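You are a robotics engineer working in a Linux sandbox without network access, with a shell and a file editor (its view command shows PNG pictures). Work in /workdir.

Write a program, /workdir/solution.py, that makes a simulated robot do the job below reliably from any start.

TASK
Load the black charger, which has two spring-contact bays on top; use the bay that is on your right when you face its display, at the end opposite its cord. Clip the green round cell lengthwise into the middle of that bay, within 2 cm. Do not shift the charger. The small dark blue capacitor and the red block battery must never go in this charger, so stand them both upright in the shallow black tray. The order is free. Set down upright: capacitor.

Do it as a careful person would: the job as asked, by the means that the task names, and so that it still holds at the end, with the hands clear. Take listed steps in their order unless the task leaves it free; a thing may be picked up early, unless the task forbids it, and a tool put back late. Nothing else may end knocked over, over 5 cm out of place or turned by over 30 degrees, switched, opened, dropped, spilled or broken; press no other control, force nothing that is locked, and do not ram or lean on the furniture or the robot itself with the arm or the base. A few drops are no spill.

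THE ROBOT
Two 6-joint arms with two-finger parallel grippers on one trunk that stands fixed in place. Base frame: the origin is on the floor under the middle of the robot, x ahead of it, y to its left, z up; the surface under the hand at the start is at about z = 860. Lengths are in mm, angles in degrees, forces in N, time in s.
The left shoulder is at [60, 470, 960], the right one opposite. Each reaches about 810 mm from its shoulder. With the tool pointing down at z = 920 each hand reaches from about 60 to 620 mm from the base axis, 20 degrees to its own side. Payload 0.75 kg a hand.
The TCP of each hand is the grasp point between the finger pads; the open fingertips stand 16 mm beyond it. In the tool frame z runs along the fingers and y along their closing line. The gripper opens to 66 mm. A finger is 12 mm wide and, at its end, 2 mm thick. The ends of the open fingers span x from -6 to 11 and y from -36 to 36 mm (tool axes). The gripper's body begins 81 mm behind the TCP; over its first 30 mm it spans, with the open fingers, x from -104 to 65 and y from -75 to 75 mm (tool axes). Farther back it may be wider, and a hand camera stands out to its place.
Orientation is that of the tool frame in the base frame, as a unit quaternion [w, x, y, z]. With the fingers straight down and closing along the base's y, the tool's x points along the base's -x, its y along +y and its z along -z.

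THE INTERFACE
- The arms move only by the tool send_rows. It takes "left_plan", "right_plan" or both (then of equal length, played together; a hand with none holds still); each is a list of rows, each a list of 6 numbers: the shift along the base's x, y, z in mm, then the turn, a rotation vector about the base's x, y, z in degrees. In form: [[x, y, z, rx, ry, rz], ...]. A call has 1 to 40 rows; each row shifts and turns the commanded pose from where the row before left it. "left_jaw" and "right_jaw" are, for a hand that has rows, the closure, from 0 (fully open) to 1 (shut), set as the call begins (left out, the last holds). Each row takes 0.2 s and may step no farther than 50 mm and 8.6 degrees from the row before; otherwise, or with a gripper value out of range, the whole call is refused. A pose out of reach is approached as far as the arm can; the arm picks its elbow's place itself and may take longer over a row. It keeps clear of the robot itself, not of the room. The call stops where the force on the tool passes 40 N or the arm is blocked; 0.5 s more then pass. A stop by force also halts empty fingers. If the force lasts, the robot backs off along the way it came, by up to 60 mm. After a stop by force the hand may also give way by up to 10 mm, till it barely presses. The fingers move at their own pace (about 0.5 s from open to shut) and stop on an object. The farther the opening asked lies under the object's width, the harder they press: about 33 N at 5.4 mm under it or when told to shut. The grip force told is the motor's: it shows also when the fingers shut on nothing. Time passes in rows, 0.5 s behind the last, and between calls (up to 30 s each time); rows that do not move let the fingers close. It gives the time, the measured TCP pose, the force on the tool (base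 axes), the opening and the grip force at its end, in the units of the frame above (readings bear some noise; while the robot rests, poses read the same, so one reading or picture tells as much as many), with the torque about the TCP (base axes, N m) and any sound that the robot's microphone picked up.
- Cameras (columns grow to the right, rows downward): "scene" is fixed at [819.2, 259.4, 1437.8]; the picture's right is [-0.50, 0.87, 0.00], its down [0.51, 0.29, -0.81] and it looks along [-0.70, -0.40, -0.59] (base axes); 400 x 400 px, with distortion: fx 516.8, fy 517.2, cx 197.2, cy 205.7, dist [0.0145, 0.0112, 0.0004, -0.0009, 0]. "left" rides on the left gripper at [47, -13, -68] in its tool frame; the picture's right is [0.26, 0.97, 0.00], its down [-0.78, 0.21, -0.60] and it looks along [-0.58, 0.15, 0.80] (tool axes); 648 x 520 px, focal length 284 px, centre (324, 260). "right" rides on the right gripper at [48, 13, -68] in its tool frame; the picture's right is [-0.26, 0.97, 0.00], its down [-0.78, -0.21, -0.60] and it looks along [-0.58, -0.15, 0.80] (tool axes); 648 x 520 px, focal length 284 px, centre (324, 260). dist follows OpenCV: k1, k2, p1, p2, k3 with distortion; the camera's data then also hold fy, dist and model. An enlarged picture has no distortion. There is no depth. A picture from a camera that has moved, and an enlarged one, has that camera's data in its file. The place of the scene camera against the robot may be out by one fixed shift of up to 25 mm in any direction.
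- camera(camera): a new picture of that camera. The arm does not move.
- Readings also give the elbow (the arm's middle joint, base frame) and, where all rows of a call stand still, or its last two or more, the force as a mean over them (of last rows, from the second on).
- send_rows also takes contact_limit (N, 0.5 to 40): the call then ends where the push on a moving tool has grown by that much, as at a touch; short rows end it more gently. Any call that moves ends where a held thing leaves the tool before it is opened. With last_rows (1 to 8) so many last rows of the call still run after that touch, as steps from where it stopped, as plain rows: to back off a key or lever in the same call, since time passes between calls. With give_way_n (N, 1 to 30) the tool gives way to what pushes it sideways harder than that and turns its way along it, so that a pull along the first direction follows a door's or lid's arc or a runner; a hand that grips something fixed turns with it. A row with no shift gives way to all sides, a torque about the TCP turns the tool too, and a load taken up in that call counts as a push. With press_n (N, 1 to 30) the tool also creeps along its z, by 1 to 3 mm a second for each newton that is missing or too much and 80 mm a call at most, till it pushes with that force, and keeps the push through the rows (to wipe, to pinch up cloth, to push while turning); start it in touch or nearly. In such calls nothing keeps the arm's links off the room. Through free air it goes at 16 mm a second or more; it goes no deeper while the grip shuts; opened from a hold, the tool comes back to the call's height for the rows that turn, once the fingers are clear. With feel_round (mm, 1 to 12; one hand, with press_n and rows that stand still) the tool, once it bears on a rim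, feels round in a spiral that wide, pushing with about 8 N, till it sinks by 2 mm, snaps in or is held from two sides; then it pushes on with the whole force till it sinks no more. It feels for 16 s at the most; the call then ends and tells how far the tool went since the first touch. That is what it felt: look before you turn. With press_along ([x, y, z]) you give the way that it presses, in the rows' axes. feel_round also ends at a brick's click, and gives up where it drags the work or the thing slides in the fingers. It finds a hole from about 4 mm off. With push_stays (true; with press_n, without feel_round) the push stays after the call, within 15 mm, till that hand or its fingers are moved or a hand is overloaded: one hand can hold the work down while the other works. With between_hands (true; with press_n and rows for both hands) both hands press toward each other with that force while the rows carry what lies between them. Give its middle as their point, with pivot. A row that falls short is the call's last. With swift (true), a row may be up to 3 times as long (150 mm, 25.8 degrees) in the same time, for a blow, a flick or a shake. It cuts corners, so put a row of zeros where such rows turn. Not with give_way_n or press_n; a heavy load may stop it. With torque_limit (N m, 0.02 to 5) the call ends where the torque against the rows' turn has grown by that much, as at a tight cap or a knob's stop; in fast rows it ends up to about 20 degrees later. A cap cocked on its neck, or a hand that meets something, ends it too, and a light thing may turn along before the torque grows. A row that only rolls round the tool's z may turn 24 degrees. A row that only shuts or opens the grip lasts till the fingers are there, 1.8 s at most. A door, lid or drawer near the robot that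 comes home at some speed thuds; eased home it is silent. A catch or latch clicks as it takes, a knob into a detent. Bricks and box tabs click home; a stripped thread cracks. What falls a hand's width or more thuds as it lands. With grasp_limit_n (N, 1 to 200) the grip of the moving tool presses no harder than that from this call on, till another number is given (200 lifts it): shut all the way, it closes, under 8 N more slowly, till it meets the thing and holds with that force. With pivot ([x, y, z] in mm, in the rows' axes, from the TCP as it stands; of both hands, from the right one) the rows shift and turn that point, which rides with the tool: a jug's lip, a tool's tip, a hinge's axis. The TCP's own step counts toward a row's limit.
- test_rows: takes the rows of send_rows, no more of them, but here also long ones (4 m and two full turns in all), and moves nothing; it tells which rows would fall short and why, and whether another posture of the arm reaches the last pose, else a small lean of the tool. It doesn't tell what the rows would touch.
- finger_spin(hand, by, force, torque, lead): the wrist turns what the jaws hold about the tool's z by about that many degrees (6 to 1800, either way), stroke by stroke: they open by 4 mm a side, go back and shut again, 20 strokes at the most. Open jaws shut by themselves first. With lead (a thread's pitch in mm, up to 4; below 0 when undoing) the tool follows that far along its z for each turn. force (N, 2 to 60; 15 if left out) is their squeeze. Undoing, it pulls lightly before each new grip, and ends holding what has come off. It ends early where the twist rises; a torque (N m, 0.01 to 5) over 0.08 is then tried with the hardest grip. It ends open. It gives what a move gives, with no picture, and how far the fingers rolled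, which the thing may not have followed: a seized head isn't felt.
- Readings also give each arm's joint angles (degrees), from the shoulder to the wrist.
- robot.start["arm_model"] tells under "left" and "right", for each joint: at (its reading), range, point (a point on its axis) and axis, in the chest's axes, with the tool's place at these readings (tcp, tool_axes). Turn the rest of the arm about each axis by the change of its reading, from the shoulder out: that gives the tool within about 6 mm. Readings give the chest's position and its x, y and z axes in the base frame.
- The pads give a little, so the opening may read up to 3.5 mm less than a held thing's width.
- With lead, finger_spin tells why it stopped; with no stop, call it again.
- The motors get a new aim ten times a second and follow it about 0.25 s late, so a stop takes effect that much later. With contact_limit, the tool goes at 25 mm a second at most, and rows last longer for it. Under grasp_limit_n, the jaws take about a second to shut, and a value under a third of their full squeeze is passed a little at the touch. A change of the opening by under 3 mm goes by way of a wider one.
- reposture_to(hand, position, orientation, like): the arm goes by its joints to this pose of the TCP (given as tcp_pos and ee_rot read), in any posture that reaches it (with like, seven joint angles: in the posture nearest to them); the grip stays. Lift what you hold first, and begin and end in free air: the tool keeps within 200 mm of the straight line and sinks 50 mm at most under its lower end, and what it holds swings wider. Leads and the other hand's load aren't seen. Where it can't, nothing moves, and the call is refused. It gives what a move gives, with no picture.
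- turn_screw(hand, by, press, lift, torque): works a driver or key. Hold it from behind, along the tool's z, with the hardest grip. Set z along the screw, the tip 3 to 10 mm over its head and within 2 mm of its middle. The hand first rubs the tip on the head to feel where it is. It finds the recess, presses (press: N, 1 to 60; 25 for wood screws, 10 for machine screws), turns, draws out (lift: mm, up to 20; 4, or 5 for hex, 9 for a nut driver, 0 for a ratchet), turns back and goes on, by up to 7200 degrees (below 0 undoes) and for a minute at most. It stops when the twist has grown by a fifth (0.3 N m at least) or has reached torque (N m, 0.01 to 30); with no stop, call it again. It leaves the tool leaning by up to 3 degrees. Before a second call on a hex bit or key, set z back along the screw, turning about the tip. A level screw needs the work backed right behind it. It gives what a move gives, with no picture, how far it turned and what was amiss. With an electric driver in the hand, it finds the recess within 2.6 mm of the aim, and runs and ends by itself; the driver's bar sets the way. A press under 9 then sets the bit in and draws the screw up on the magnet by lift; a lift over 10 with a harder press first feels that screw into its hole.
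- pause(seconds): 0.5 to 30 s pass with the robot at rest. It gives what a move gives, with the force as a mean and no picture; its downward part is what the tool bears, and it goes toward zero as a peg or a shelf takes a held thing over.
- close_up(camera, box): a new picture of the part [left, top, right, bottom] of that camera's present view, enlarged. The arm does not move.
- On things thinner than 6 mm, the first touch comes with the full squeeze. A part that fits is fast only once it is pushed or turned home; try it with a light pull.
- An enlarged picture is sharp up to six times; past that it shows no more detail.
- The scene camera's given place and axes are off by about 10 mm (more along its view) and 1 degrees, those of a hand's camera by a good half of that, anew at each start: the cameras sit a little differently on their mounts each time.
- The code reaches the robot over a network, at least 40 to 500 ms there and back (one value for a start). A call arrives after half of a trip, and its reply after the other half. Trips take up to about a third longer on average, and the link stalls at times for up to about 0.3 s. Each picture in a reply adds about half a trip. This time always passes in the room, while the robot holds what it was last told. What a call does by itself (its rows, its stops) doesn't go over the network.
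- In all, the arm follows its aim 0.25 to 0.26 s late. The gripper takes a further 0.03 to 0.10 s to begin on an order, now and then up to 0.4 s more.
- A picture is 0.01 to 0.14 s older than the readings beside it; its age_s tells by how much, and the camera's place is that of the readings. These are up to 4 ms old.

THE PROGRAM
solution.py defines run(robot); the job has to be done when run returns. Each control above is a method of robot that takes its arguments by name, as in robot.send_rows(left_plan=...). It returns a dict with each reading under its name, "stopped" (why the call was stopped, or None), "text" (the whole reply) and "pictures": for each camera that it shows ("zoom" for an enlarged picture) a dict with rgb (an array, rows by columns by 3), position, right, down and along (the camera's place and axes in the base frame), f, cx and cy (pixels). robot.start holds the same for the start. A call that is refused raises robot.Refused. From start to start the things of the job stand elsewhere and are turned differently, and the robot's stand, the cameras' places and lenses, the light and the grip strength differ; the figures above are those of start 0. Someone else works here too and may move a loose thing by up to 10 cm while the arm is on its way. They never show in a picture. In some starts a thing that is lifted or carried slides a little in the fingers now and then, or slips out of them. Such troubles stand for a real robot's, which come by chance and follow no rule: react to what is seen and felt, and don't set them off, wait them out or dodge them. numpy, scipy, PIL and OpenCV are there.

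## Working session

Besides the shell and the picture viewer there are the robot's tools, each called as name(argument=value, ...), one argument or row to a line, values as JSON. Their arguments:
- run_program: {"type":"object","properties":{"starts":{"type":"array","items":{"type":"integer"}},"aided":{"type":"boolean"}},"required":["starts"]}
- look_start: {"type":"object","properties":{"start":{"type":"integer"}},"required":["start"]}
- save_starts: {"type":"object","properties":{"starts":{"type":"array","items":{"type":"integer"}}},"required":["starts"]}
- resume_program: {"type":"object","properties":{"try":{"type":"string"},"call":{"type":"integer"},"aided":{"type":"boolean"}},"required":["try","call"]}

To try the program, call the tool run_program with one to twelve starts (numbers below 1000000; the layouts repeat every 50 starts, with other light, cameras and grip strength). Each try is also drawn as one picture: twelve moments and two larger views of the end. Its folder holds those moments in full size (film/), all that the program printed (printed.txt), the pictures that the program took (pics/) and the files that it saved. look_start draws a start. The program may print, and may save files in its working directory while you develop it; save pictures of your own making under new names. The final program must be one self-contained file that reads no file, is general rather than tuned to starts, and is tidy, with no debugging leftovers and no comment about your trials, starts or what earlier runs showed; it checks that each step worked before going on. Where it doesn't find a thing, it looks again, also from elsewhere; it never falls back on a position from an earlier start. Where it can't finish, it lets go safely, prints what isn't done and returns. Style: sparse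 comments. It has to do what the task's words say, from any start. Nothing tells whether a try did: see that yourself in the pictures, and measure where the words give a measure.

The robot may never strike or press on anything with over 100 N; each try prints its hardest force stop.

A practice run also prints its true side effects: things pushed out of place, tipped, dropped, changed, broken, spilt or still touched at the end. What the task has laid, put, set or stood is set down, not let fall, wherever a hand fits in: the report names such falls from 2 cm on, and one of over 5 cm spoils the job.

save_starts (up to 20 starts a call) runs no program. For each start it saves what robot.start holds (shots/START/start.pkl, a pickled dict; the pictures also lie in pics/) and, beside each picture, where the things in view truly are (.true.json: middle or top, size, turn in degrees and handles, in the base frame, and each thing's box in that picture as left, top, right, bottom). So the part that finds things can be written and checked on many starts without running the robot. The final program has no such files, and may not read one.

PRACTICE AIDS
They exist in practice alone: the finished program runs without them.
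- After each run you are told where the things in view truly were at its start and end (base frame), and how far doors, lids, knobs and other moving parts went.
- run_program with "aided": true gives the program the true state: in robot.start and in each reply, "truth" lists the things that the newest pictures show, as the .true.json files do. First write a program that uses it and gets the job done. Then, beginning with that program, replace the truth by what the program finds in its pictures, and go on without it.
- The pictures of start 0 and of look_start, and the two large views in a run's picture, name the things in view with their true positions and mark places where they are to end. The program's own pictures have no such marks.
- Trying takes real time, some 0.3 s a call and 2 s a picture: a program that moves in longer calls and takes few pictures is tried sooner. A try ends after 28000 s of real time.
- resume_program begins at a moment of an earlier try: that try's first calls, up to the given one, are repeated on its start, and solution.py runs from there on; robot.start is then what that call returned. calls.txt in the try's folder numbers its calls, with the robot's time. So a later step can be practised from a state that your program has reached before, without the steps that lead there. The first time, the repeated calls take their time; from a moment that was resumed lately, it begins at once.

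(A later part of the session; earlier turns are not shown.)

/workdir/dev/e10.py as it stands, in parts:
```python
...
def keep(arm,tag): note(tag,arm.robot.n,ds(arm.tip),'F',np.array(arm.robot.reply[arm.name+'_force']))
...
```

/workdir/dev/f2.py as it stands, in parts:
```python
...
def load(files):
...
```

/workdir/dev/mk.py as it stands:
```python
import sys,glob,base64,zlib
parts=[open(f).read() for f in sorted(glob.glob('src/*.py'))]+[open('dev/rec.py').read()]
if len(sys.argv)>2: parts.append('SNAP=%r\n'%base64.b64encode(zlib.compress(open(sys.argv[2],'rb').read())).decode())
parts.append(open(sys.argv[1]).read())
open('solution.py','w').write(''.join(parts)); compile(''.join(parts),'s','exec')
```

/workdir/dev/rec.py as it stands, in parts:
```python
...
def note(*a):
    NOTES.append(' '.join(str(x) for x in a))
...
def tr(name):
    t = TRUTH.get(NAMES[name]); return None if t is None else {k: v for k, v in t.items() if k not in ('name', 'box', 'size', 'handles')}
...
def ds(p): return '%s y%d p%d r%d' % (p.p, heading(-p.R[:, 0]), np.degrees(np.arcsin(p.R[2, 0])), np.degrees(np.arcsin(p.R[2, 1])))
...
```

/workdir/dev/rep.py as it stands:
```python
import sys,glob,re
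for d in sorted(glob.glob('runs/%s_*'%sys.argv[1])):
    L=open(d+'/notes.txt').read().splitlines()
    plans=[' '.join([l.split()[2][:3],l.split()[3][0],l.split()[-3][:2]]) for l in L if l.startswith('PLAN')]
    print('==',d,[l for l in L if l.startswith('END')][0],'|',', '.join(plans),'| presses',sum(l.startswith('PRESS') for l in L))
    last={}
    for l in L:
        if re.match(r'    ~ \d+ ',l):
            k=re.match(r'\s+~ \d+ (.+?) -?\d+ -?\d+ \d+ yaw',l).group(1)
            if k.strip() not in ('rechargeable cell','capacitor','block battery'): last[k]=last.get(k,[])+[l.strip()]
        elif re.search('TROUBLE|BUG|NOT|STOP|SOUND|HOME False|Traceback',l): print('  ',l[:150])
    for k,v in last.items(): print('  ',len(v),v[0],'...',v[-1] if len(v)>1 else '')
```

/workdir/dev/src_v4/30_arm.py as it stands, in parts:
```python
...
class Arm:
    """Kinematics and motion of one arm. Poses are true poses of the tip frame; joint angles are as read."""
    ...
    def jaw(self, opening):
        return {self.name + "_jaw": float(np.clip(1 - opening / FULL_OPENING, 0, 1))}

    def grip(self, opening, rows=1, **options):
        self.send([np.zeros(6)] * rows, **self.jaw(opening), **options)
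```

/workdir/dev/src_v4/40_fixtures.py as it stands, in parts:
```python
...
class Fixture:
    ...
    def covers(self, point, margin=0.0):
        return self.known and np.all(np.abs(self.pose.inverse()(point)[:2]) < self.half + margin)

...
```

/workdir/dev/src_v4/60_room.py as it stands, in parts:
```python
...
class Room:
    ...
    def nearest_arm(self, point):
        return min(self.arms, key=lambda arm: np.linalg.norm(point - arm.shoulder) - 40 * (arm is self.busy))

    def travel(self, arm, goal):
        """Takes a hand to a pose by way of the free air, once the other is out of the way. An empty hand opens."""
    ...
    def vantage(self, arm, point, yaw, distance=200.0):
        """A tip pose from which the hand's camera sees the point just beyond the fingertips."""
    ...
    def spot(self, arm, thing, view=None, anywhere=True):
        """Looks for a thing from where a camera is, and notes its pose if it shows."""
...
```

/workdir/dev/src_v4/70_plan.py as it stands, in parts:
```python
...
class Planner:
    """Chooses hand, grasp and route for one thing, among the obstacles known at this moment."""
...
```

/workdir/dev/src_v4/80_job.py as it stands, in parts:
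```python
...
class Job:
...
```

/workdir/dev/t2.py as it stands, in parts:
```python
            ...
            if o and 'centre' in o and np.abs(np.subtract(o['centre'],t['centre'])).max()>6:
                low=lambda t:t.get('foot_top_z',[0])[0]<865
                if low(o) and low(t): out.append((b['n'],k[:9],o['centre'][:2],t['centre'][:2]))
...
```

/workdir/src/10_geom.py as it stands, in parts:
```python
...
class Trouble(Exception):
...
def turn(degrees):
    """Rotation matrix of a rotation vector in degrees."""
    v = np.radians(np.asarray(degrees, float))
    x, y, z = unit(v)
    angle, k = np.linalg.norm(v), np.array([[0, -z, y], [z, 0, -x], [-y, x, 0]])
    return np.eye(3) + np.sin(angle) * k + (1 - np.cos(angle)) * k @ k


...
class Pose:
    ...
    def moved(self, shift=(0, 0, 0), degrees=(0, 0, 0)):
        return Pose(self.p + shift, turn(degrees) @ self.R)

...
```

View /workdir/pics/show.png

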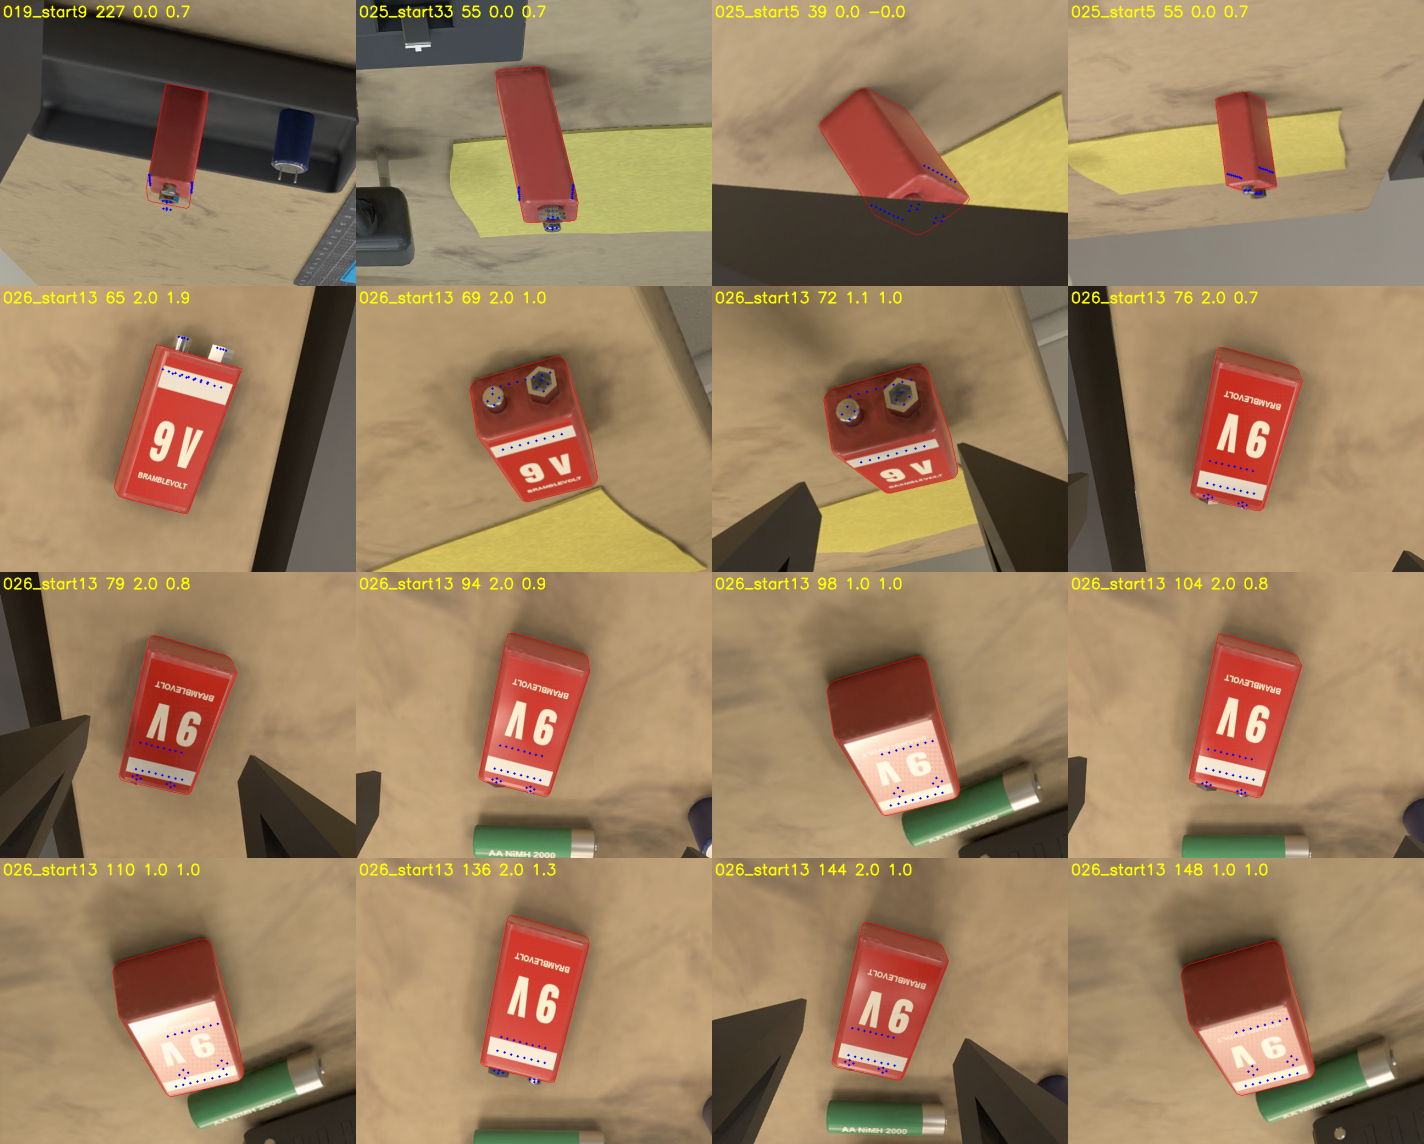

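```bash
cd /workdir && cat > dev/e12.py <<'E'

# ======== stress: own drops, false beliefs
STRESS = dict(rng=None, dropped=set(), fooled=set(), armed=False)
def rng(robot):
    if STRESS['rng'] is None: STRESS['rng'] = np.random.default_rng(int(abs(robot.start['right_tcp_pos'][0] * 10) + robot.start['pictures']['scene']['rgb'].sum() % 1000))
    return STRESS['rng']
_route = Planner.route
def route(s, arm, held, goal):
    STRESS['armed'] = arm.load.name not in STRESS['dropped']; return _route(s, arm, held, goal)
Planner.route = route
_play = Arm.play
def play(s, path, *a, **k):
    if STRESS['armed']:
        STRESS['armed'] = False; STRESS['dropped'].add(s.load.name); STRESS['views'] = s.load
        cut = int(len(path) * rng(s.robot).uniform(0.15, 0.95)) + 1
        _play(s, path[:cut]); note('DROP', s.robot.n, s.load.name, ds(s.tip))
        _play(s, (path[cut:cut + 3] or path[-1:]), **s.jaw(s.opening + 10)); s.grip(0, rows=3)
        raise Trouble('dropped on purpose')
    return _play(s, path, *a, **k)
Arm.play = play
_advance = Job.advance
def advance(s, t):
    room = s.room; r = rng(room.robot)
    if STRESS.get('views') is t and not t.upright:
        STRESS['views'] = None; keep = t.pose; arm = room.nearest_arm(keep.p); note('FELL', t.name, tr(t.name))
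        for yaw in (70, 0, -70, -140):
            pose = room.vantage(arm, keep.p, yaw * arm.sign, r.uniform(150, 220))
            if pose is not None: room.travel(arm, pose); t.pose = None; room.spot(arm, t)
        t.pose = keep
    if t.name not in STRESS['fooled']:
        STRESS['fooled'].add(t.name)
        if r.random() < 0.4:
            shift = turn(Z * r.uniform(0, 360)) @ X * r.uniform(30, 100); t.pose = t.pose.moved(shift, Z * r.uniform(-40, 40)); note('FOOL', t.name, shift)
        if t.name == 'capacitor' and r.random() < 0.3 and not room.tray.covers(room.things[0].pose.p * 0):
            shift = turn(Z * r.uniform(0, 360)) @ X * r.uniform(30, 100); room.tray.place += [*shift[:2], r.uniform(-20, 20)]; note('FOOL tray', shift)
            b = room.things[0]; b.pose = b.pose.moved(shift)
    _advance(s, t)
Job.advance = advance
E
python3 dev/mk.py dev/e12.py && sed -i "s/TROUBLE|BUG|NOT|STOP|SOUND|HOME False|Traceback/TROUBLE|BUG|NOT|STOP|SOUND|HOME False|Traceback|FELL|FOOL/; s/l\[:150\]/l[:165]/" dev/rep.py
```

```text
(no output)
```

run_program(
  starts=[21,22,23,24,26,28],
  aided=true,
)

```text
start 21: the program ran to its end; ended at 545 s after 352 calls; force stops 0; side effects: none; picture: runs/027_start21/film.png
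truly, at the start (base frame, mm): rechargeable cell middle [309.0, -126.0, 867.0], turned 0.0 degrees; right charger bay top [448.0, 0.0, 896.0], turned 0.0 degrees; capacitor middle [315.0, 98.0, 875.0], turned -94.0 degrees; antistatic tray top [380.0, -250.0, 863.0], turned 0.0 degrees; block battery middle [397.0, 154.0, 884.0], turned -73.0 degrees; left contact spring middle [413.0, -25.0, 903.0], slid to -0.0 (shut 0.0, open 3.0); antistatic tray middle [380.0, -250.0, 871.0], turned 0.0 degrees; cell charger middle [430.0, 0.0, 883.0], turned 0.0 degrees; right contact spring middle [448.0, -25.0, 903.0], slid to -0.0 (shut 0.0, open 3.0); cell charger cord middle [451.0, 152.0, 878.0]; cell charger plug middle [440.0, 250.0, 881.0], turned 0.0 degrees; antistatic brush middle [490.0, 170.0, 868.0], turned 0.0 degrees; cleaning cloth middle [318.0, 318.0, 861.0]; supply lead plug middle [538.0, -50.0, 863.0], turned -90.0 degrees; blue audio board middle [535.0, 232.0, 865.0], turned -98.0 degrees; four-port controller board middle [576.0, -374.0, 882.0], turned -90.0 degrees
truly, at the end (base frame, mm): rechargeable cell middle [448.0, 0.0, 903.0], turned 1.0 degrees; right charger bay top [447.0, 0.0, 896.0], turned 0.0 degrees; capacitor middle [411.0, -249.0, 879.0], turned -138.0 degrees; antistatic tray top [380.0, -250.0, 863.0], turned 0.0 degrees; block battery middle [349.0, -247.0, 888.0], turned -47.0 degrees; cleaning cloth middle [318.0, 318.0, 861.0]; antistatic tray middle [380.0, -250.0, 871.0], turned 0.0 degrees; cell charger plug middle [440.0, 250.0, 881.0], turned 0.0 degrees; four-port controller board middle [576.0, -374.0, 882.0], turned -90.0 degrees; cell charger cord middle [451.0, 152.0, 878.0]; antistatic brush middle [490.0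, 170.0, 868.0], turned 0.0 degrees; card loader board middle [590.0, -513.0, 882.0], turned -88.0 degrees; fan push switch middle [630.0, -341.0, 903.0], slid to -0.0 (shut 0.0, open 3.0); disc hub middle [620.0, -503.0, 919.0], turned to -0.0 degrees (shut 0.0, open 360.0); left contact spring middle [412.0, -25.0, 903.0], slid to -0.0 (shut 0.0, open 3.0); printed fan bracket middle [650.0, -351.0, 890.0], turned -94.0 degrees
truly, parts that move: left contact spring slides from 0 (shut) to 3 (open) mm: -0 at the start, -0 to -0 on the way, -0 at the end; right contact spring slides from 0 (shut) to 3 (open) mm: -0 at the start, -0 to 1.6 on the way, 1.2 at the end; bath start button slides from 0 (shut) to 2 (open) mm: -0 at the start, -0 to -0 on the way, -0 at the end; ultrasonic bath power switch turns from -12 (shut) to 12 (open) degrees: -12 at the start, -12 to -12 on the way, -12 at the end; fan push switch slides from 0 (shut) to 3 (open) mm: -0 at the start, -0 to -0 on the way, -0 at the end; disc hub turns from 0 (shut) to 360 (open) degrees: -0 at the start, -0 to -0 on the way, -0 at the end; reset lever turns from 0 (shut) to 22 (open) degrees: -0 at the start, -0 to -0 on the way, -0 at the end
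TROUBLE 72 dropped on purpose
TROUBLE 138 dropped on purpose
TROUBLE 172 the right hand can't set the capacitor down as it holds it
TROUBLE 203 the right hand can't set the capacitor down as it holds it
TROUBLE 260 dropped on purpose
Done: the battery in the tray
Done: the capacitor in the tray
Done: the cell in the charger

start 22: the program ran to its end; ended at 548 s after 346 calls; force stops 0; side effects: none; picture: runs/027_start22/film.png
truly, at the start (base frame, mm): rechargeable cell middle [363.0, -39.0, 867.0], turned 0.0 degrees; right charger bay top [448.0, 0.0, 896.0], turned 0.0 degrees; capacitor middle [419.0, 94.0, 875.0], turned 10.0 degrees; antistatic tray top [380.0, -250.0, 863.0], turned 0.0 degrees; block battery middle [390.0, 184.0, 884.0], turned -94.0 degrees; cell charger middle [430.0, 0.0, 883.0], turned 0.0 degrees; cell charger cord middle [451.0, 152.0, 878.0]; antistatic tray middle [380.0, -250.0, 871.0], turned 0.0 degrees; cell charger plug middle [440.0, 250.0, 881.0], turned 0.0 degrees; cleaning cloth middle [318.0, 318.0, 861.0]; antistatic brush middle [490.0, 170.0, 868.0], turned 0.0 degrees; blue audio board middle [535.0, 232.0, 865.0], turned -98.0 degrees; supply lead plug middle [538.0, -50.0, 863.0], turned -90.0 degrees; supply lead middle [616.0, 49.0, 863.0]; four-port controller board middle [576.0, -374.0, 882.0], turned -90.0 degrees; lab beaker middle [525.0, 390.0, 907.0], turned -90.0 degrees
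truly, at the end (base frame, mm): rechargeable cell middle [447.0, 1.0, 903.0], turned -180.0 degrees; right charger bay top [449.0, 0.0, 896.0], turned 0.0 degrees; capacitor middle [413.0, -249.0, 879.0], turned -76.0 degrees; antistatic tray top [381.0, -250.0, 863.0], turned 0.0 degrees; block battery middle [348.0, -249.0, 888.0], turned -90.0 degrees; cleaning cloth middle [318.0, 318.0, 861.0]; antistatic tray middle [381.0, -250.0, 871.0], turned 0.0 degrees; cell charger plug middle [440.0, 250.0, 881.0], turned 0.0 degrees; four-port controller board middle [576.0, -374.0, 882.0], turned -90.0 degrees; cell charger cord middle [451.0, 152.0, 878.0]; antistatic brush middle [490.0, 170.0, 868.0], turned 0.0 degrees; blue audio board middle [535.0, 232.0, 865.0], turned -98.0 degrees; card loader board middle [590.0, -513.0, 882.0], turned -88.0 degrees; fan push switch middle [630.0, -341.0, 903.0], slid to -0.0 (shut 0.0, open 3.0); disc hub middle [620.0, -503.0, 919.0], turned to -0.0 degrees (shut 0.0, open 360.0); left contact spring middle [414.0, -25.0, 903.0], slid to -0.0 (shut 0.0, open 3.0)
truly, parts that move: fan push switch slides from 0 (shut) to 3 (open) mm: -0 at the start, -0 to -0 on the way, -0 at the end; ultrasonic bath power switch turns from -12 (shut) to 12 (open) degrees: -12 at the start, -12 to -12 on the way, -12 at the end; left contact spring slides from 0 (shut) to 3 (open) mm: -0 at the start, -0 to -0 on the way, -0 at the end; right contact spring slides from 0 (shut) to 3 (open) mm: -0 at the start, -0 to 1.5 on the way, 1.1 at the end; disc hub turns from 0 (shut) to 360 (open) degrees: -0 at the start, -0 to -0 on the way, -0 at the end; fan rotor turns from 0 (shut) to 360 (open) degrees: 0 at the start, 0 to 0 on the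 way, 0 at the end; bath start button slides from 0 (shut) to 2 (open) mm: -0 at the start, -0 to -0 on the way, -0 at the end; reset lever turns from 0 (shut) to 22 (open) degrees: -0 at the start, -0 to -0 on the way, -0 at the end
TROUBLE 64 dropped on purpose
TROUBLE 154 dropped on purpose
TROUBLE 225 dropped on purpose
TROUBLE 255 no hand has a safe way to move the cell
TROUBLE 265 no hand has a safe way to move the cell
Done: the battery in the tray
Done: the capacitor in the tray
Done: the cell in the charger

start 23: the program ran to its end; ended at 383 s after 278 calls; force stops 0; side effects: none; picture: runs/027_start23/film.png
truly, at the start (base frame, mm): rechargeable cell middle [298.0, -113.0, 867.0], turned 0.0 degrees; right charger bay top [448.0, 0.0, 896.0], turned 0.0 degrees; capacitor middle [346.0, 60.0, 875.0], turned -9.0 degrees; antistatic tray top [380.0, -250.0, 863.0], turned 0.0 degrees; block battery middle [330.0, 216.0, 884.0], turned 103.0 degrees; left contact spring middle [413.0, -25.0, 903.0], slid to -0.0 (shut 0.0, open 3.0); cell charger middle [430.0, 0.0, 883.0], turned 0.0 degrees; right contact spring middle [448.0, -25.0, 903.0], slid to -0.0 (shut 0.0, open 3.0); cell charger cord middle [451.0, 152.0, 878.0]; antistatic tray middle [380.0, -250.0, 871.0], turned 0.0 degrees; antistatic brush middle [490.0, 170.0, 868.0], turned 0.0 degrees; cleaning cloth middle [318.0, 318.0, 861.0]; supply lead plug middle [538.0, -50.0, 863.0], turned -90.0 degrees; blue audio board middle [535.0, 232.0, 865.0], turned -98.0 degrees; supply lead middle [616.0, 49.0, 863.0]; four-port controller board middle [576.0, -374.0, 882.0], turned -90.0 degrees
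truly, at the end (base frame, mm): rechargeable cell middle [298.0, -113.0, 867.0], turned 0.0 degrees; right charger bay top [448.0, 0.0, 896.0], turned 0.0 degrees; capacitor middle [333.0, -251.0, 879.0], turned 59.0 degrees; antistatic tray top [380.0, -250.0, 863.0], turned 0.0 degrees; block battery middle [414.0, -251.0, 888.0], turned -134.0 degrees; antistatic tray middle [380.0, -250.0, 871.0], turned 0.0 degrees; left contact spring middle [413.0, -25.0, 903.0], slid to -0.0 (shut 0.0, open 3.0); right contact spring middle [448.0, -25.0, 903.0], slid to -0.0 (shut 0.0, open 3.0); cleaning cloth middle [318.0, 318.0, 861.0]; cell charger middle [430.0, 0.0, 883.0], turned 0.0 degrees; supply lead plug middle [538.0, -50.0, 863.0], turned -90.0 degrees; cell charger plug middle [440.0, 250.0, 881.0], turned 0.0 degrees; lab beaker middle [525.0, 390.0, 907.0], turned -90.0 degrees; jug of flux cleaner middle [505.0, 500.0, 923.0], turned 0.0 degrees; cell charger cord middle [451.0, 152.0, 878.0]; silicone soldering mat middle [614.0, -447.0, 864.0], turned -89.0 degrees
truly, parts that move: left contact spring slides from 0 (shut) to 3 (open) mm: -0 at the start, -0 to -0 on the way, -0 at the end; right contact spring slides from 0 (shut) to 3 (open) mm: -0 at the start, -0 to -0 on the way, -0 at the end; fan push switch slides from 0 (shut) to 3 (open) mm: -0 at the start, -0 to -0 on the way, -0 at the end; ultrasonic bath power switch turns from -12 (shut) to 12 (open) degrees: -12 at the start, -12 to -12 on the way, -12 at the end; disc hub turns from 0 (shut) to 360 (open) degrees: -0 at the start, -0 to -0 on the way, -0 at the end; fan rotor turns from 0 (shut) to 360 (open) degrees: 0 at the start, 0 to 0 on the way, 0 at the end; reset lever turns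 from 0 (shut) to 22 (open) degrees: -0 at the start, -0 to -0 on the way, -0 at the end
TROUBLE 75 dropped on purpose
TROUBLE 137 the battery never showed twice in the same place
TROUBLE 178 no hand has a safe way to move the capacitor
TROUBLE 197 dropped on purpose
TROUBLE 252 the right hand can't reach [ 365. -202.  943.]
TROUBLE 254 the right hand can't reach [ 366. -202.  940.]
TROUBLE 256 the right hand can't reach [ 366. -202.  940.]
TROUBLE 258 the right hand can't reach [ 366. -202.  940.]
TROUBLE 260 the right hand can't reach [ 365. -202.  941.]
TROUBLE 262 the right hand can't reach [ 365. -202.  941.]
TROUBLE 264 the right hand can't reach [ 365. -202.  941.]
TROUBLE 266 the right hand can't reach [ 365. -202.  941.]
TROUBLE 268 the right hand can't reach [ 365. -202.  941.]
TROUBLE 270 the right hand can't reach [ 365. -202.  941.]
TROUBLE 272 the right hand can't reach [ 365. -202.  941.]
TROUBLE 274 the right hand can't reach [ 365. -202.  941.]
TROUBLE 276 the right hand can't reach [ 365. -202.  941.]
TROUBLE 278 the right hand can't reach [ 365. -202.  941.]
Done: the battery in the tray
NOT done: the capacitor in the tray
NOT done: the cell in the charger

start 24: the program ran to its end; ended at 573 s after 376 calls; force stops 0; side effects: none; picture: runs/027_start24/film.png
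truly, at the start (base frame, mm): rechargeable cell middle [311.0, 73.0, 867.0], turned 0.0 degrees; right charger bay top [448.0, 100.0, 896.0], turned 0.0 degrees; capacitor middle [420.0, 209.0, 875.0], turned 143.0 degrees; antistatic tray top [380.0, -150.0, 863.0], turned 0.0 degrees; block battery middle [298.0, 304.0, 884.0], turned -21.0 degrees; cell charger cord middle [452.0, 253.0, 877.0]; cell charger plug middle [440.0, 350.0, 881.0], turned 0.0 degrees; left contact spring middle [413.0, 75.0, 903.0], slid to -0.0 (shut 0.0, open 3.0); antistatic tray middle [380.0, -150.0, 871.0], turned 0.0 degrees; cell charger middle [430.0, 100.0, 883.0], turned 0.0 degrees; antistatic brush middle [490.0, 270.0, 868.0], turned 0.0 degrees; right contact spring middle [448.0, 75.0, 903.0], slid to -0.0 (shut 0.0, open 3.0); cleaning cloth middle [318.0, 418.0, 861.0]; blue audio board middle [535.0, 332.0, 865.0], turned -98.0 degrees; supply lead plug middle [538.0, 50.0, 863.0], turned -90.0 degrees; supply lead middle [616.0, 149.0, 863.0]
truly, at the end (base frame, mm): rechargeable cell middle [448.0, 99.0, 903.0], turned -180.0 degrees; right charger bay top [449.0, 98.0, 896.0], turned 0.0 degrees; capacitor middle [412.0, -154.0, 879.0], turned -40.0 degrees; antistatic tray top [380.0, -150.0, 863.0], turned 0.0 degrees; block battery middle [349.0, -150.0, 888.0], turned -14.0 degrees; cleaning cloth middle [318.0, 418.0, 861.0]; cell charger plug middle [440.0, 350.0, 881.0], turned 0.0 degrees; cell charger cord middle [452.0, 251.0, 877.0]; antistatic brush middle [490.0, 270.0, 868.0], turned -1.0 degrees; antistatic tray middle [380.0, -150.0, 871.0], turned 0.0 degrees; lab beaker middle [525.0, 490.0, 907.0], turned -90.0 degrees; blue audio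 board middle [535.0, 332.0, 865.0], turned -98.0 degrees; four-port controller board middle [576.0, -274.0, 882.0], turned -90.0 degrees; cell charger middle [431.0, 98.0, 883.0], turned 0.0 degrees; left contact spring middle [414.0, 73.0, 903.0], slid to -0.0 (shut 0.0, open 3.0); card loader board middle [590.0, -413.0, 882.0], turned -88.0 degrees
truly, parts that move: left contact spring slides from 0 (shut) to 3 (open) mm: -0 at the start, -0 to -0 on the way, -0 at the end; right contact spring slides from 0 (shut) to 3 (open) mm: -0 at the start, -0 to 1.2 on the way, 1.1 at the end; ultrasonic bath power switch turns from -12 (shut) to 12 (open) degrees: -12 at the start, -12 to -12 on the way, -12 at the end; bath start button slides from 0 (shut) to 2 (open) mm: -0 at the start, -0 to -0 on the way, -0 at the end; voltage dial turns from 0 (shut) to 240 (open) degrees: 0 at the start, 0 to 0 on the way, 0 at the end; disc hub turns from 0 (shut) to 360 (open) degrees: -0 at the start, -0 to -0 on the way, -0 at the end; fan push switch slides from 0 (shut) to 3 (open) mm: -0 at the start, -0 to -0 on the way, -0 at the end; reset lever turns from 0 (shut) to 22 (open) degrees: -0 at the start, -0 to -0 on the way, -0 at the end
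TROUBLE 80 dropped on purpose
TROUBLE 141 dropped on purpose
TROUBLE 178 the right hand can't set the capacitor down as it holds it
TROUBLE 179 the right hand can't reach [278.  -6. 915.]
TROUBLE 246 dropped on purpose
Done: the battery in the tray
Done: the capacitor in the tray
Done: the cell in the charger

start 26: the program ran to its end; ended at 456 s after 322 calls; force stops 0; side effects: none; picture: runs/027_start26/film.png
truly, at the start (base frame, mm): rechargeable cell middle [335.0, 50.0, 867.0], turned 0.0 degrees; right charger bay top [448.0, 50.0, 896.0], turned 0.0 degrees; capacitor middle [438.0, 179.0, 875.0], turned 53.0 degrees; antistatic tray top [380.0, -200.0, 863.0], turned 0.0 degrees; block battery middle [328.0, 202.0, 884.0], turned -153.0 degrees; antistatic tray middle [380.0, -200.0, 871.0], turned 0.0 degrees; cell charger cord middle [457.0, 203.0, 877.0]; cell charger plug middle [440.0, 300.0, 881.0], turned 0.0 degrees; cell charger middle [430.0, 50.0, 883.0], turned 0.0 degrees; antistatic brush middle [490.0, 220.0, 868.0], turned 0.0 degrees; cleaning cloth middle [318.0, 368.0, 861.0]; blue audio board middle [535.0, 282.0, 865.0], turned -98.0 degrees; supply lead plug middle [538.0, 0.0, 863.0], turned -90.0 degrees; supply lead middle [616.0, 99.0, 863.0]; lab beaker middle [525.0, 440.0, 907.0], turned -90.0 degrees; four-port controller board middle [576.0, -324.0, 882.0], turned -90.0 degrees
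truly, at the end (base frame, mm): rechargeable cell middle [448.0, 50.0, 903.0], turned -1.0 degrees; right charger bay top [448.0, 50.0, 896.0], turned 0.0 degrees; capacitor middle [426.0, -199.0, 879.0], turned 50.0 degrees; antistatic tray top [380.0, -200.0, 863.0], turned 0.0 degrees; block battery middle [349.0, -199.0, 888.0], turned -150.0 degrees; cleaning cloth middle [318.0, 368.0, 861.0]; cell charger plug middle [440.0, 300.0, 881.0], turned 0.0 degrees; antistatic tray middle [380.0, -200.0, 871.0], turned 0.0 degrees; lab beaker middle [525.0, 440.0, 907.0], turned -90.0 degrees; cell charger cord middle [457.0, 203.0, 877.0]; antistatic brush middle [490.0, 220.0, 868.0], turned 0.0 degrees; blue audio board middle [535.0, 282.0, 865.0], turned -98.0 degrees; four-port controller board middle [576.0, -324.0, 882.0], turned -90.0 degrees; card loader board middle [590.0, -463.0, 882.0], turned -88.0 degrees; disc hub middle [620.0, -453.0, 919.0], turned to -0.0 degrees (shut 0.0, open 360.0); ultrasonic bath power switch middle [617.0, 374.0, 891.0], turned to -12.0 degrees (shut -12.0, open 12.0)
truly, parts that move: ultrasonic bath power switch turns from -12 (shut) to 12 (open) degrees: -12 at the start, -12 to -12 on the way, -12 at the end; left contact spring slides from 0 (shut) to 3 (open) mm: -0 at the start, -0 to -0 on the way, -0 at the end; right contact spring slides from 0 (shut) to 3 (open) mm: -0 at the start, -0 to 1.1 on the way, 1.1 at the end; disc hub turns from 0 (shut) to 360 (open) degrees: -0 at the start, -0 to -0 on the way, -0 at the end; fan push switch slides from 0 (shut) to 3 (open) mm: -0 at the start, -0 to -0 on the way, -0 at the end; bath start button slides from 0 (shut) to 2 (open) mm: -0 at the start, -0 to -0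 on the way, -0 at the end; voltage dial turns from 0 (shut) to 240 (open) degrees: 0 at the start, 0 to 0 on the way, 0 at the end; reset lever turns from 0 (shut) to 22 (open) degrees: -0 at the start, -0 to -0 on the way, -0 at the end
TROUBLE 66 dropped on purpose
TROUBLE 153 dropped on purpose
TROUBLE 216 dropped on purpose
Done: the battery in the tray
Done: the capacitor in the tray
Done: the cell in the charger

start 28: the program ran to its end; ended at 378 s after 283 calls; force stops 0; side effects: none; picture: runs/027_start28/film.png
truly, at the start (base frame, mm): rechargeable cell middle [318.0, -61.0, 867.0], turned 0.0 degrees; right charger bay top [448.0, 0.0, 896.0], turned 0.0 degrees; capacitor middle [279.0, 123.0, 875.0], turned 4.0 degrees; antistatic tray top [380.0, -250.0, 863.0], turned 0.0 degrees; block battery middle [392.0, 167.0, 884.0], turned 13.0 degrees; left contact spring middle [413.0, -25.0, 903.0], slid to -0.0 (shut 0.0, open 3.0); antistatic tray middle [380.0, -250.0, 871.0], turned 0.0 degrees; right contact spring middle [448.0, -25.0, 903.0], slid to -0.0 (shut 0.0, open 3.0); cell charger cord middle [451.0, 152.0, 878.0]; cell charger middle [430.0, 0.0, 883.0], turned 0.0 degrees; cell charger plug middle [440.0, 250.0, 881.0], turned 0.0 degrees; antistatic brush middle [490.0, 170.0, 868.0], turned 0.0 degrees; cleaning cloth middle [318.0, 318.0, 861.0]; supply lead plug middle [538.0, -50.0, 863.0], turned -90.0 degrees; blue audio board middle [535.0, 232.0, 865.0], turned -98.0 degrees; four-port controller board middle [576.0, -374.0, 882.0], turned -90.0 degrees
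truly, at the end (base frame, mm): rechargeable cell middle [449.0, 2.0, 903.0], turned 1.0 degrees; right charger bay top [448.0, 1.0, 896.0], turned 1.0 degrees; capacitor middle [347.0, -250.0, 879.0], turned 61.0 degrees; antistatic tray top [380.0, -250.0, 863.0], turned 0.0 degrees; block battery middle [413.0, -248.0, 888.0], turned 59.0 degrees; cleaning cloth middle [318.0, 318.0, 861.0]; antistatic tray middle [380.0, -250.0, 871.0], turned 0.0 degrees; cell charger plug middle [440.0, 250.0, 881.0], turned 0.0 degrees; lab beaker middle [525.0, 390.0, 907.0], turned -90.0 degrees; cell charger cord middle [451.0, 153.0, 878.0]; antistatic brush middle [490.0, 171.0, 868.0], turned 0.0 degrees; four-port controller board middle [576.0, -374.0, 882.0], turned -90.0 degrees; blue audio board middle [535.0, 232.0, 865.0], turned -98.0 degrees; card loader board middle [590.0, -513.0, 882.0], turned -88.0 degrees; fan push switch middle [630.0, -341.0, 903.0], slid to -0.0 (shut 0.0, open 3.0); disc hub middle [620.0, -503.0, 919.0], turned to -0.0 degrees (shut 0.0, open 360.0)
truly, parts that move: left contact spring slides from 0 (shut) to 3 (open) mm: -0 at the start, -0 to -0 on the way, -0 at the end; right contact spring slides from 0 (shut) to 3 (open) mm: -0 at the start, -0 to 1.4 on the way, 1.1 at the end; bath start button slides from 0 (shut) to 2 (open) mm: -0 at the start, -0 to -0 on the way, -0 at the end; ultrasonic bath power switch turns from -12 (shut) to 12 (open) degrees: -12 at the start, -12 to -12 on the way, -12 at the end; fan push switch slides from 0 (shut) to 3 (open) mm: -0 at the start, -0 to -0 on the way, -0 at the end; disc hub turns from 0 (shut) to 360 (open) degrees: -0 at the start, -0 to -0 on the way, -0 at the end; reset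 lever turns from 0 (shut) to 22 (open) degrees: -0 at the start, -0 to -0 on the way, -0 at the end
TROUBLE 68 dropped on purpose
TROUBLE 125 dropped on purpose
TROUBLE 191 dropped on purpose
Done: the battery in the tray
Done: the capacitor in the tray
Done: the cell in the charger
```

```bash
cd /workdir && python3 dev/rep.py 027 | uniq -f2 | grep -v "dropped on" | sed "s/{'centre': //; s/'foot_top_z'//"; grep -h ARRIVED runs/027_start2[24]/notes.txt | grep cell; (OMP_NUM_THREADS=1 python3 dev/f1.py dev/ends2.pkl 027 > /tmp/f1.out 2>&1 &)
```

```text
== runs/027_start21 END 352 544.6 | bat l be, bat l be, bat r tr, cap r tr, cap r tr, cap r tr, cap r tr, cap r tr, cel l ba, cel r ba | presses 1
   FOOL battery [ 28.5 -13.4   0. ]
   FOOL capacitor [ -9.  -64.2   0. ]
   FELL capacitor [394.0, -154.0, 868.0], 'yaw': 99.0, 'tilt': 90, : [859.0, 877.0]}
   PRINT TROUBLE 172 the right hand can't set the capacitor down as it holds it
   PRINT TROUBLE 203 the right hand can't set the capacitor down as it holds it
   FELL cell [378.0, -60.0, 867.0], 'yaw': 0.0, 'tilt': 1, : [860.0, 874.0]}
== runs/027_start22 END 346 548.2 | bat l be, bat l be, bat r tr, cap l be, cap l be, cap r tr, cel r ba, cel l ba, cel r ba, cel r ba, cel r ba | presses 1
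   FOOL capacitor [81.  42.4  0. ]
   FOOL tray [-10.   60.9   0. ]
   FOOL cell [  5.2 -71.2   0. ]
   FELL cell [416.0, -3.0, 908.0], 'yaw': -171.0, 'tilt': 157, : [894.0, 922.0]}
   PRINT TROUBLE 255 no hand has a safe way to move the cell
   PRINT TROUBLE 265 no hand has a safe way to move the cell
   1 ~ 191 TRAY 381 -250 871 yaw 0.0 tilt 0 ... 
   1 ~ 283 CHARGER 431 0 883 yaw 0.0 tilt 0 ... 
== runs/027_start23 END 278 382.5 | bat l be, bat l be, bat r tr, bat r tr, bat r tr, bat r tr, bat r tr, bat r tr, bat r tr, cap r tr, cap r tr | presses 0
   FOOL battery [ 22.8 -58.5   0. ]
   FELL battery [259.0, 65.0, 869.0], 'yaw': 142.0, 'tilt': 90, : [860.0, 877.0]}
   PRINT TROUBLE 137 the battery never showed twice in the same place
   FOOL capacitor [ 48.1 -26.2   0. ]
   FOOL tray [-36.7 -28.    0. ]
   PRINT TROUBLE 178 no hand has a safe way to move the capacitor
   FELL capacitor [300.0, -43.0, 868.0], 'yaw': -98.0, 'tilt': 90, : [860.0, 876.0]}
   PRINT TROUBLE 252 the right hand can't reach [ 365. -202.  943.]
   PRINT TROUBLE 254 the right hand can't reach [ 366. -202.  940.]
   PRINT TROUBLE 256 the right hand can't reach [ 366. -202.  940.]
   PRINT TROUBLE 258 the right hand can't reach [ 366. -202.  940.]
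   PRINT TROUBLE 260 the right hand can't reach [ 365. -202.  941.]
   PRINT TROUBLE 262 the right hand can't reach [ 365. -202.  941.]
   PRINT TROUBLE 264 the right hand can't reach [ 365. -202.  941.]
   PRINT TROUBLE 266 the right hand can't reach [ 365. -202.  941.]
   PRINT TROUBLE 268 the right hand can't reach [ 365. -202.  941.]
   PRINT TROUBLE 270 the right hand can't reach [ 365. -202.  941.]
   PRINT TROUBLE 272 the right hand can't reach [ 365. -202.  941.]
   PRINT TROUBLE 274 the right hand can't reach [ 365. -202.  941.]
   PRINT TROUBLE 276 the right hand can't reach [ 365. -202.  941.]
   PRINT TROUBLE 278 the right hand can't reach [ 365. -202.  941.]
   PRINT NOT done: the capacitor in the tray
   PRINT NOT done: the cell in the charger
== runs/027_start24 END 376 572.9 | bat l be, bat l be, bat r tr, cap l be, cap r tr, cap r tr, cel l ba, cel l ba | presses 2
   FOOL battery [-63.4  24.6   0. ]
   FELL capacitor [275.0, 104.0, 868.0], 'yaw': 172.0, 'tilt': 90, : [857.0, 879.0]}
   PRINT TROUBLE 178 the right hand can't set the capacitor down as it holds it
   PRINT TROUBLE 179 the right hand can't reach [278.  -6. 915.]
   FELL cell [399.0, 91.0, 910.0], 'yaw': -34.0, 'tilt': 60, : [900.0, 919.0]}
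   HOME False [444.1  90.6 908.8] rise 8.3
   4 ~ 311 CHARGER 430 101 883 yaw 0.0 tilt 0 ... ~ 315 CHARGER 431 98 883 yaw 0.0 tilt 0
== runs/027_start26 END 322 455.9 | bat l be, bat l be, bat l be, bat r tr, cap l be, cap r tr, cel l ba, cel l ba | presses 1
   FOOL battery [-71.9 -14.3   0. ]
   FELL cell [430.0, 46.0, 910.0], 'yaw': -4.0, 'tilt': 48, : [900.0, 920.0]}
== runs/027_start28 END 283 377.5 | bat l be, bat r tr, cap r tr, cap r tr, cap r tr, cel l ba, cel l ba | presses 1
   FOOL capacitor [36.1 -3.7  0. ]
   FELL capacitor [308.0, -167.0, 868.0], 'yaw': -72.0, 'tilt': 90, : [859.0, 877.0]}
   FELL cell [316.0, -62.0, 867.0], 'yaw': 0.0, 'tilt': 1, : [860.0, 874.0]}
   1 ~ 232 CHARGER 430 1 883 yaw 1.0 tilt 0 ... 
ARRIVED 331 cell [16.5  1.1 -0.3] [ 1.6 57.   5.8] true [16.  1. 20.] [895.0, 911.0]
ARRIVED 345 cell [16.6 -0.7 -0.5] [ 1.1 57.3 -0.2] true [16.  1. 20.] [895.0, 911.0]
ARRIVED 359 cell [16.2  1.  -1. ] [ 0.1 57.3  2.3] true [17.  1. 20.] [895.0, 910.0]
ARRIVED 375 cell [17.2  1.1 -0.6] [ 0.6 57.3 -0.2] true [17.  1. 20.] [895.0, 910.0]
```

```bash
cd /workdir && awk '$2>=74 && $2<=256' runs/027_start23/notes.txt | grep -v "False$" | cut -c1-150 | grep -v "^settle"
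```

```text
    ~ 74 block battery 259 65 869 yaw 142.0 tilt 90
grip 75 0.1 20.1 [291.8  47.3 898.3] y72 p0 r0
grip 77 8.1 0.1 [291.1  46.6 898.5] y73 p0 r0
spot 81 left battery True [269.1  62.3 868.3] z [-0.6 -0.8 -0. ] err [10.1 -2.7 -0.7]
spot 84 left battery True [269.2  61.7 869. ] z [-0.6 -0.8 -0. ] err [10.2 -3.3  0. ]
spot 87 left battery True [268.   62.5 868.4] z [-0.6 -0.8 -0. ] err [ 9.  -2.5 -0.6]
spot 90 left battery True [268.4  63.3 868.3] z [-0.6 -0.8  0. ] err [ 9.4 -1.7 -0.7]
spot 93 left battery True [268.3  63.1 868.1] z [-0.6 -0.8  0. ] err [ 9.3 -1.9 -0.9]
PLAN 93 battery right open 46 [267.8  60.6 866. ] y-126 p40 r0 tray cost 10.1
spot 98 right battery True [269.6  65.4 870.7] z [-0.6 -0.8  0. ] err [10.6  0.4  1.7]
spot 102 right battery True [272.4  68.6 862.6] z [-0.6 -0.8 -0. ] err [13.4  3.6 -6.4]
PLAN 102 battery right open 46 [271.1  67.  860.3] y-127 p40 r0 tray cost 9.2
spot 105 right battery True [270.2  65.  870.3] z [-0.6 -0.8  0. ] err [11.2  0.   1.3]
spot 109 right battery True [271.7  68.2 863.1] z [-0.6 -0.8 -0. ] err [12.7  3.2 -5.9]
PLAN 109 battery right open 46 [270.5  66.6 860.7] y-127 p40 r0 tray cost 9.2
spot 112 right battery True [269.6  65.1 870.7] z [-0.6 -0.8  0. ] err [10.6  0.1  1.7]
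spot 116 right battery True [272.3  68.5 862.8] z [-0.6 -0.8 -0. ] err [13.3  3.5 -6.2]
PLAN 116 battery right open 46 [271.1  66.9 860.5] y-127 p40 r0 tray cost 9.2
spot 119 right battery True [269.9  65.7 871. ] z [-0.6 -0.8  0. ] err [10.9  0.7  2. ]
spot 123 right battery True [272.1  68.3 862.7] z [-0.6 -0.8 -0. ] err [13.1  3.3 -6.3]
PLAN 123 battery right open 46 [270.8  66.7 860.3] y-127 p40 r0 tray cost 9.2
spot 126 right battery True [270.1  65.7 870.7] z [-0.6 -0.8  0. ] err [11.1  0.7  1.7]
spot 130 right battery True [272.2  68.5 862.3] z [-0.6 -0.8 -0. ] err [13.2  3.5 -6.7]
PLAN 130 battery right open 46 [271.   66.8 860. ] y-127 p40 r0 tray cost 9.2
spot 133 right battery True [269.5  66.1 870.4] z [-0.6 -0.8  0. ] err [10.5  1.1  1.4]
spot 137 right battery True [271.6  68.4 863.1] z [-0.6 -0.8 -0. ] err [12.6  3.4 -5.9]
grip 139 54.0 0.0 [259.3  51.3 889. ] y-126 p39 r1
spot 143 right battery True [269.   64.9 871.2] z [-0.6 -0.8  0. ] err [10.  -0.1  2.2]
PLAN 143 battery right open 46 [267.8  63.4 869.1] y52 p-44 r0 tray cost 9.0
spot 146 right battery True [269.8  65.2 871.1] z [-0.6 -0.8  0. ] err [10.8  0.2  2.1]
spot 147 right capacitor True [358.4  60.8 874.1] z [-0.  0.  1.] err [12.4  0.8 -0.9]
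spot 150 right battery True [269.8  65.5 868.9] z [-0.6 -0.8  0. ] err [10.8  0.5 -0.1]
grip 153 25.3 27.8 [269.   64.9 866.4] y52 p-43 r0
hold 156 share 1.00 53 [-2.3  0.2 -0.2] z [ 40.8   0.2 -40.2] err [11.1  0.6 -1.5] w 25.3
route 156 [269.3  63.2 915.9] y52 p-43 r0 > [ 419.4 -253.7  931.5] y135 p45 r0 [-0. -0.  0.]
learn 159 right tray share 1.00 52 miss [-0.6 -0.8 -0.   0.   0.5 -0.4] surprise 0.3 True [ 385.4 -253.    -0.1]
hold 161 share 1.00 54 [-2.2  0.3 -0.2] z [ 40.9   0.1 -40.2] err [ 4.6 -2.7 -1.3] w 25.3
grip 164 35.4 0.0 [ 420.7 -254.2  887.9] y134 p45 r0
learn 168 right tray share 0.92 86 miss [-0.7  0.6 -1.3 -1.9  0.5 -0.4] surprise 4.0 True [ 384.1 -253.3   -0.7]
spot 170 right battery True [ 416.9 -254.   888.1] z [-0.  0.  1.] err [ 2.9 -3.   0.1]
ARRIVED 170 battery [32.8 -0.3  6.1] [-1.5  1.2 57.3] true [34. -1. 17.] [864.0, 912.0]
spot 174 scene capacitor True [363.6  62.1 868. ] z [0. 0. 1.] err [17.6  2.1 -7. ]
spot 178 left capacitor True [352.9  55.4 872.2] z [-0. -0.  1.] err [ 6.9 -4.6 -2.8]
spot 181 left capacitor True [353.   55.  872.2] z [-0. -0.  1.] err [ 7.  -5.  -2.8]
PLAN 181 capacitor right open 35 [353.8  56.  869.4] y52 p-15 r0 tray cost 3.0
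spot 185 right capacitor True [353.8  57.6 872.7] z [-0. -0.  1.] err [ 7.8 -2.4 -2.3]
spot 188 right capacitor True [353.7  57.8 871.8] z [-0. -0.  1.] err [ 7.7 -2.2 -3.2]
grip 191 14.7 28.1 [354.9  57.9 868.4] y50 p-14 r0
hold 194 share 1.00 44 [ 0.2  0.1 -3.9] z [-14.1   0.1 -55.5] err [ 7.5 -2.4 -3.9] w 14.7
route 194 [349.6  48.8 938.8] y50 p-14 r0 > [ 316.3 -283.8  938.6] y49 p-14 r0 [-0.  0.  0.]
DROP 195 capacitor [339.4 -47.4 939.8] y49 p-14 r0
    ~ 196 capacitor 300 -43 868 yaw -98.0 tilt 90
grip 197 0.0 20.2 [ 333.7 -107.2  938.7] y50 p-14 r0
grip 199 7.9 0.1 [ 333.8 -107.1  938.8] y50 p-14 r0
spot 203 right capacitor True [310.2 -45.5 865.7] z [-1.   0.1  0. ] err [10.2 -2.5 -2.3]
spot 206 right capacitor True [309.5 -46.7 866.7] z [-1.   0.1  0. ] err [ 9.5 -3.7 -1.3]
spot 209 right capacitor True [309.4 -46.3 866.4] z [-1.   0.1  0. ] err [ 9.4 -3.3 -1.6]
spot 212 right capacitor True [309.8 -45.6 865.4] z [-1.   0.1 -0. ] err [ 9.8 -2.6 -2.6]
spot 215 right capacitor True [309.1 -46.2 866.3] z [-1.   0.1 -0. ] err [ 9.1 -3.2 -1.7]
PLAN 215 capacitor right open 35 [308.6 -45.3 864.3] y-8 p-44 r0 tray cost 9.5
spot 218 right capacitor True [309.6 -45.2 868.9] z [-1.   0.1  0. ] err [ 9.6 -2.2  0.9]
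spot 220 right cell True [ 306.  -115.2  867.3] z [ 0.  1. -0.] err [ 8.  -2.2  0.3]
spot 223 right capacitor True [308.9 -45.  868.4] z [-1.   0.1  0. ] err [ 8.9 -2.   0.4]
grip 225 14.4 28.0 [308.  -44.5 866.2] y-8 p-44 r0
hold 228 share 0.92 34 [-1.9  0.2 -0.2] z [ 40.8   0.4 -40.2] err [ 8.8 -1.6  0. ] w 14.4
route 228 [308.6 -44.6 904.3] y-9 p-44 r0 > [ 315.1 -283.1  911.5] y-79 p45 r0 [-40.   -1.1   0. ]
learn 232 right tray share 1.00 42 miss [35.4 29.7 -0.6  0.  -0.  -6.1] surprise 491.3 False [ 347.4 -281.3    5.9]
learn 232 right tray share 1.00 42 miss [35.4 29.7 -0.6  0.  -0.  -6.1] surprise 491.4 False [ 347.4 -281.3    5.9]
learn 232 right tray share 1.00 42 miss [35.4 29.7 -0.7  0.  -0.  -6.1] surprise 491.5 False [ 347.4 -281.3    5.9]
learn 241 right tray share 1.00 70 miss [35.8 26.6  0.1  1.   0.9 -6.4] surprise 1.9 True [ 383.2 -254.8   -0.6]
hold 243 share 0.78 29 [-3.2  0.   2.2] z [ 41.8   0.1 -39.2] err [ 5.  -0.2 -3.6] w 14.3
route 243 [ 330.4 -291.  1025.6] y60 p0 r0 > [ 336.9 -254.9  934.2] y59 p46 r0 [ 0. -0.  0.]
learn 246 right tray share 1.00 54 miss [ 0.   1.5  0.5  0.  -0.2  0.2] surprise 0.7 True [ 383.6 -253.9   -0.5]
hold 248 share 1.00 37 [-2.9 -0.1  1.3] z [ 41.2   0.5 -39.8] err [ 3.8 -3.4 -3.1] w 14.3
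grip 251 24.1 0.2 [ 336.6 -254.5  879. ] y60 p45 r0
grip 254 32.5 0.0 [ 354.1 -225.5  908.4] y60 p46 r0
grip 256 40.1 0.0 [ 354.5 -225.4  908. ] y60 p46 r0
```

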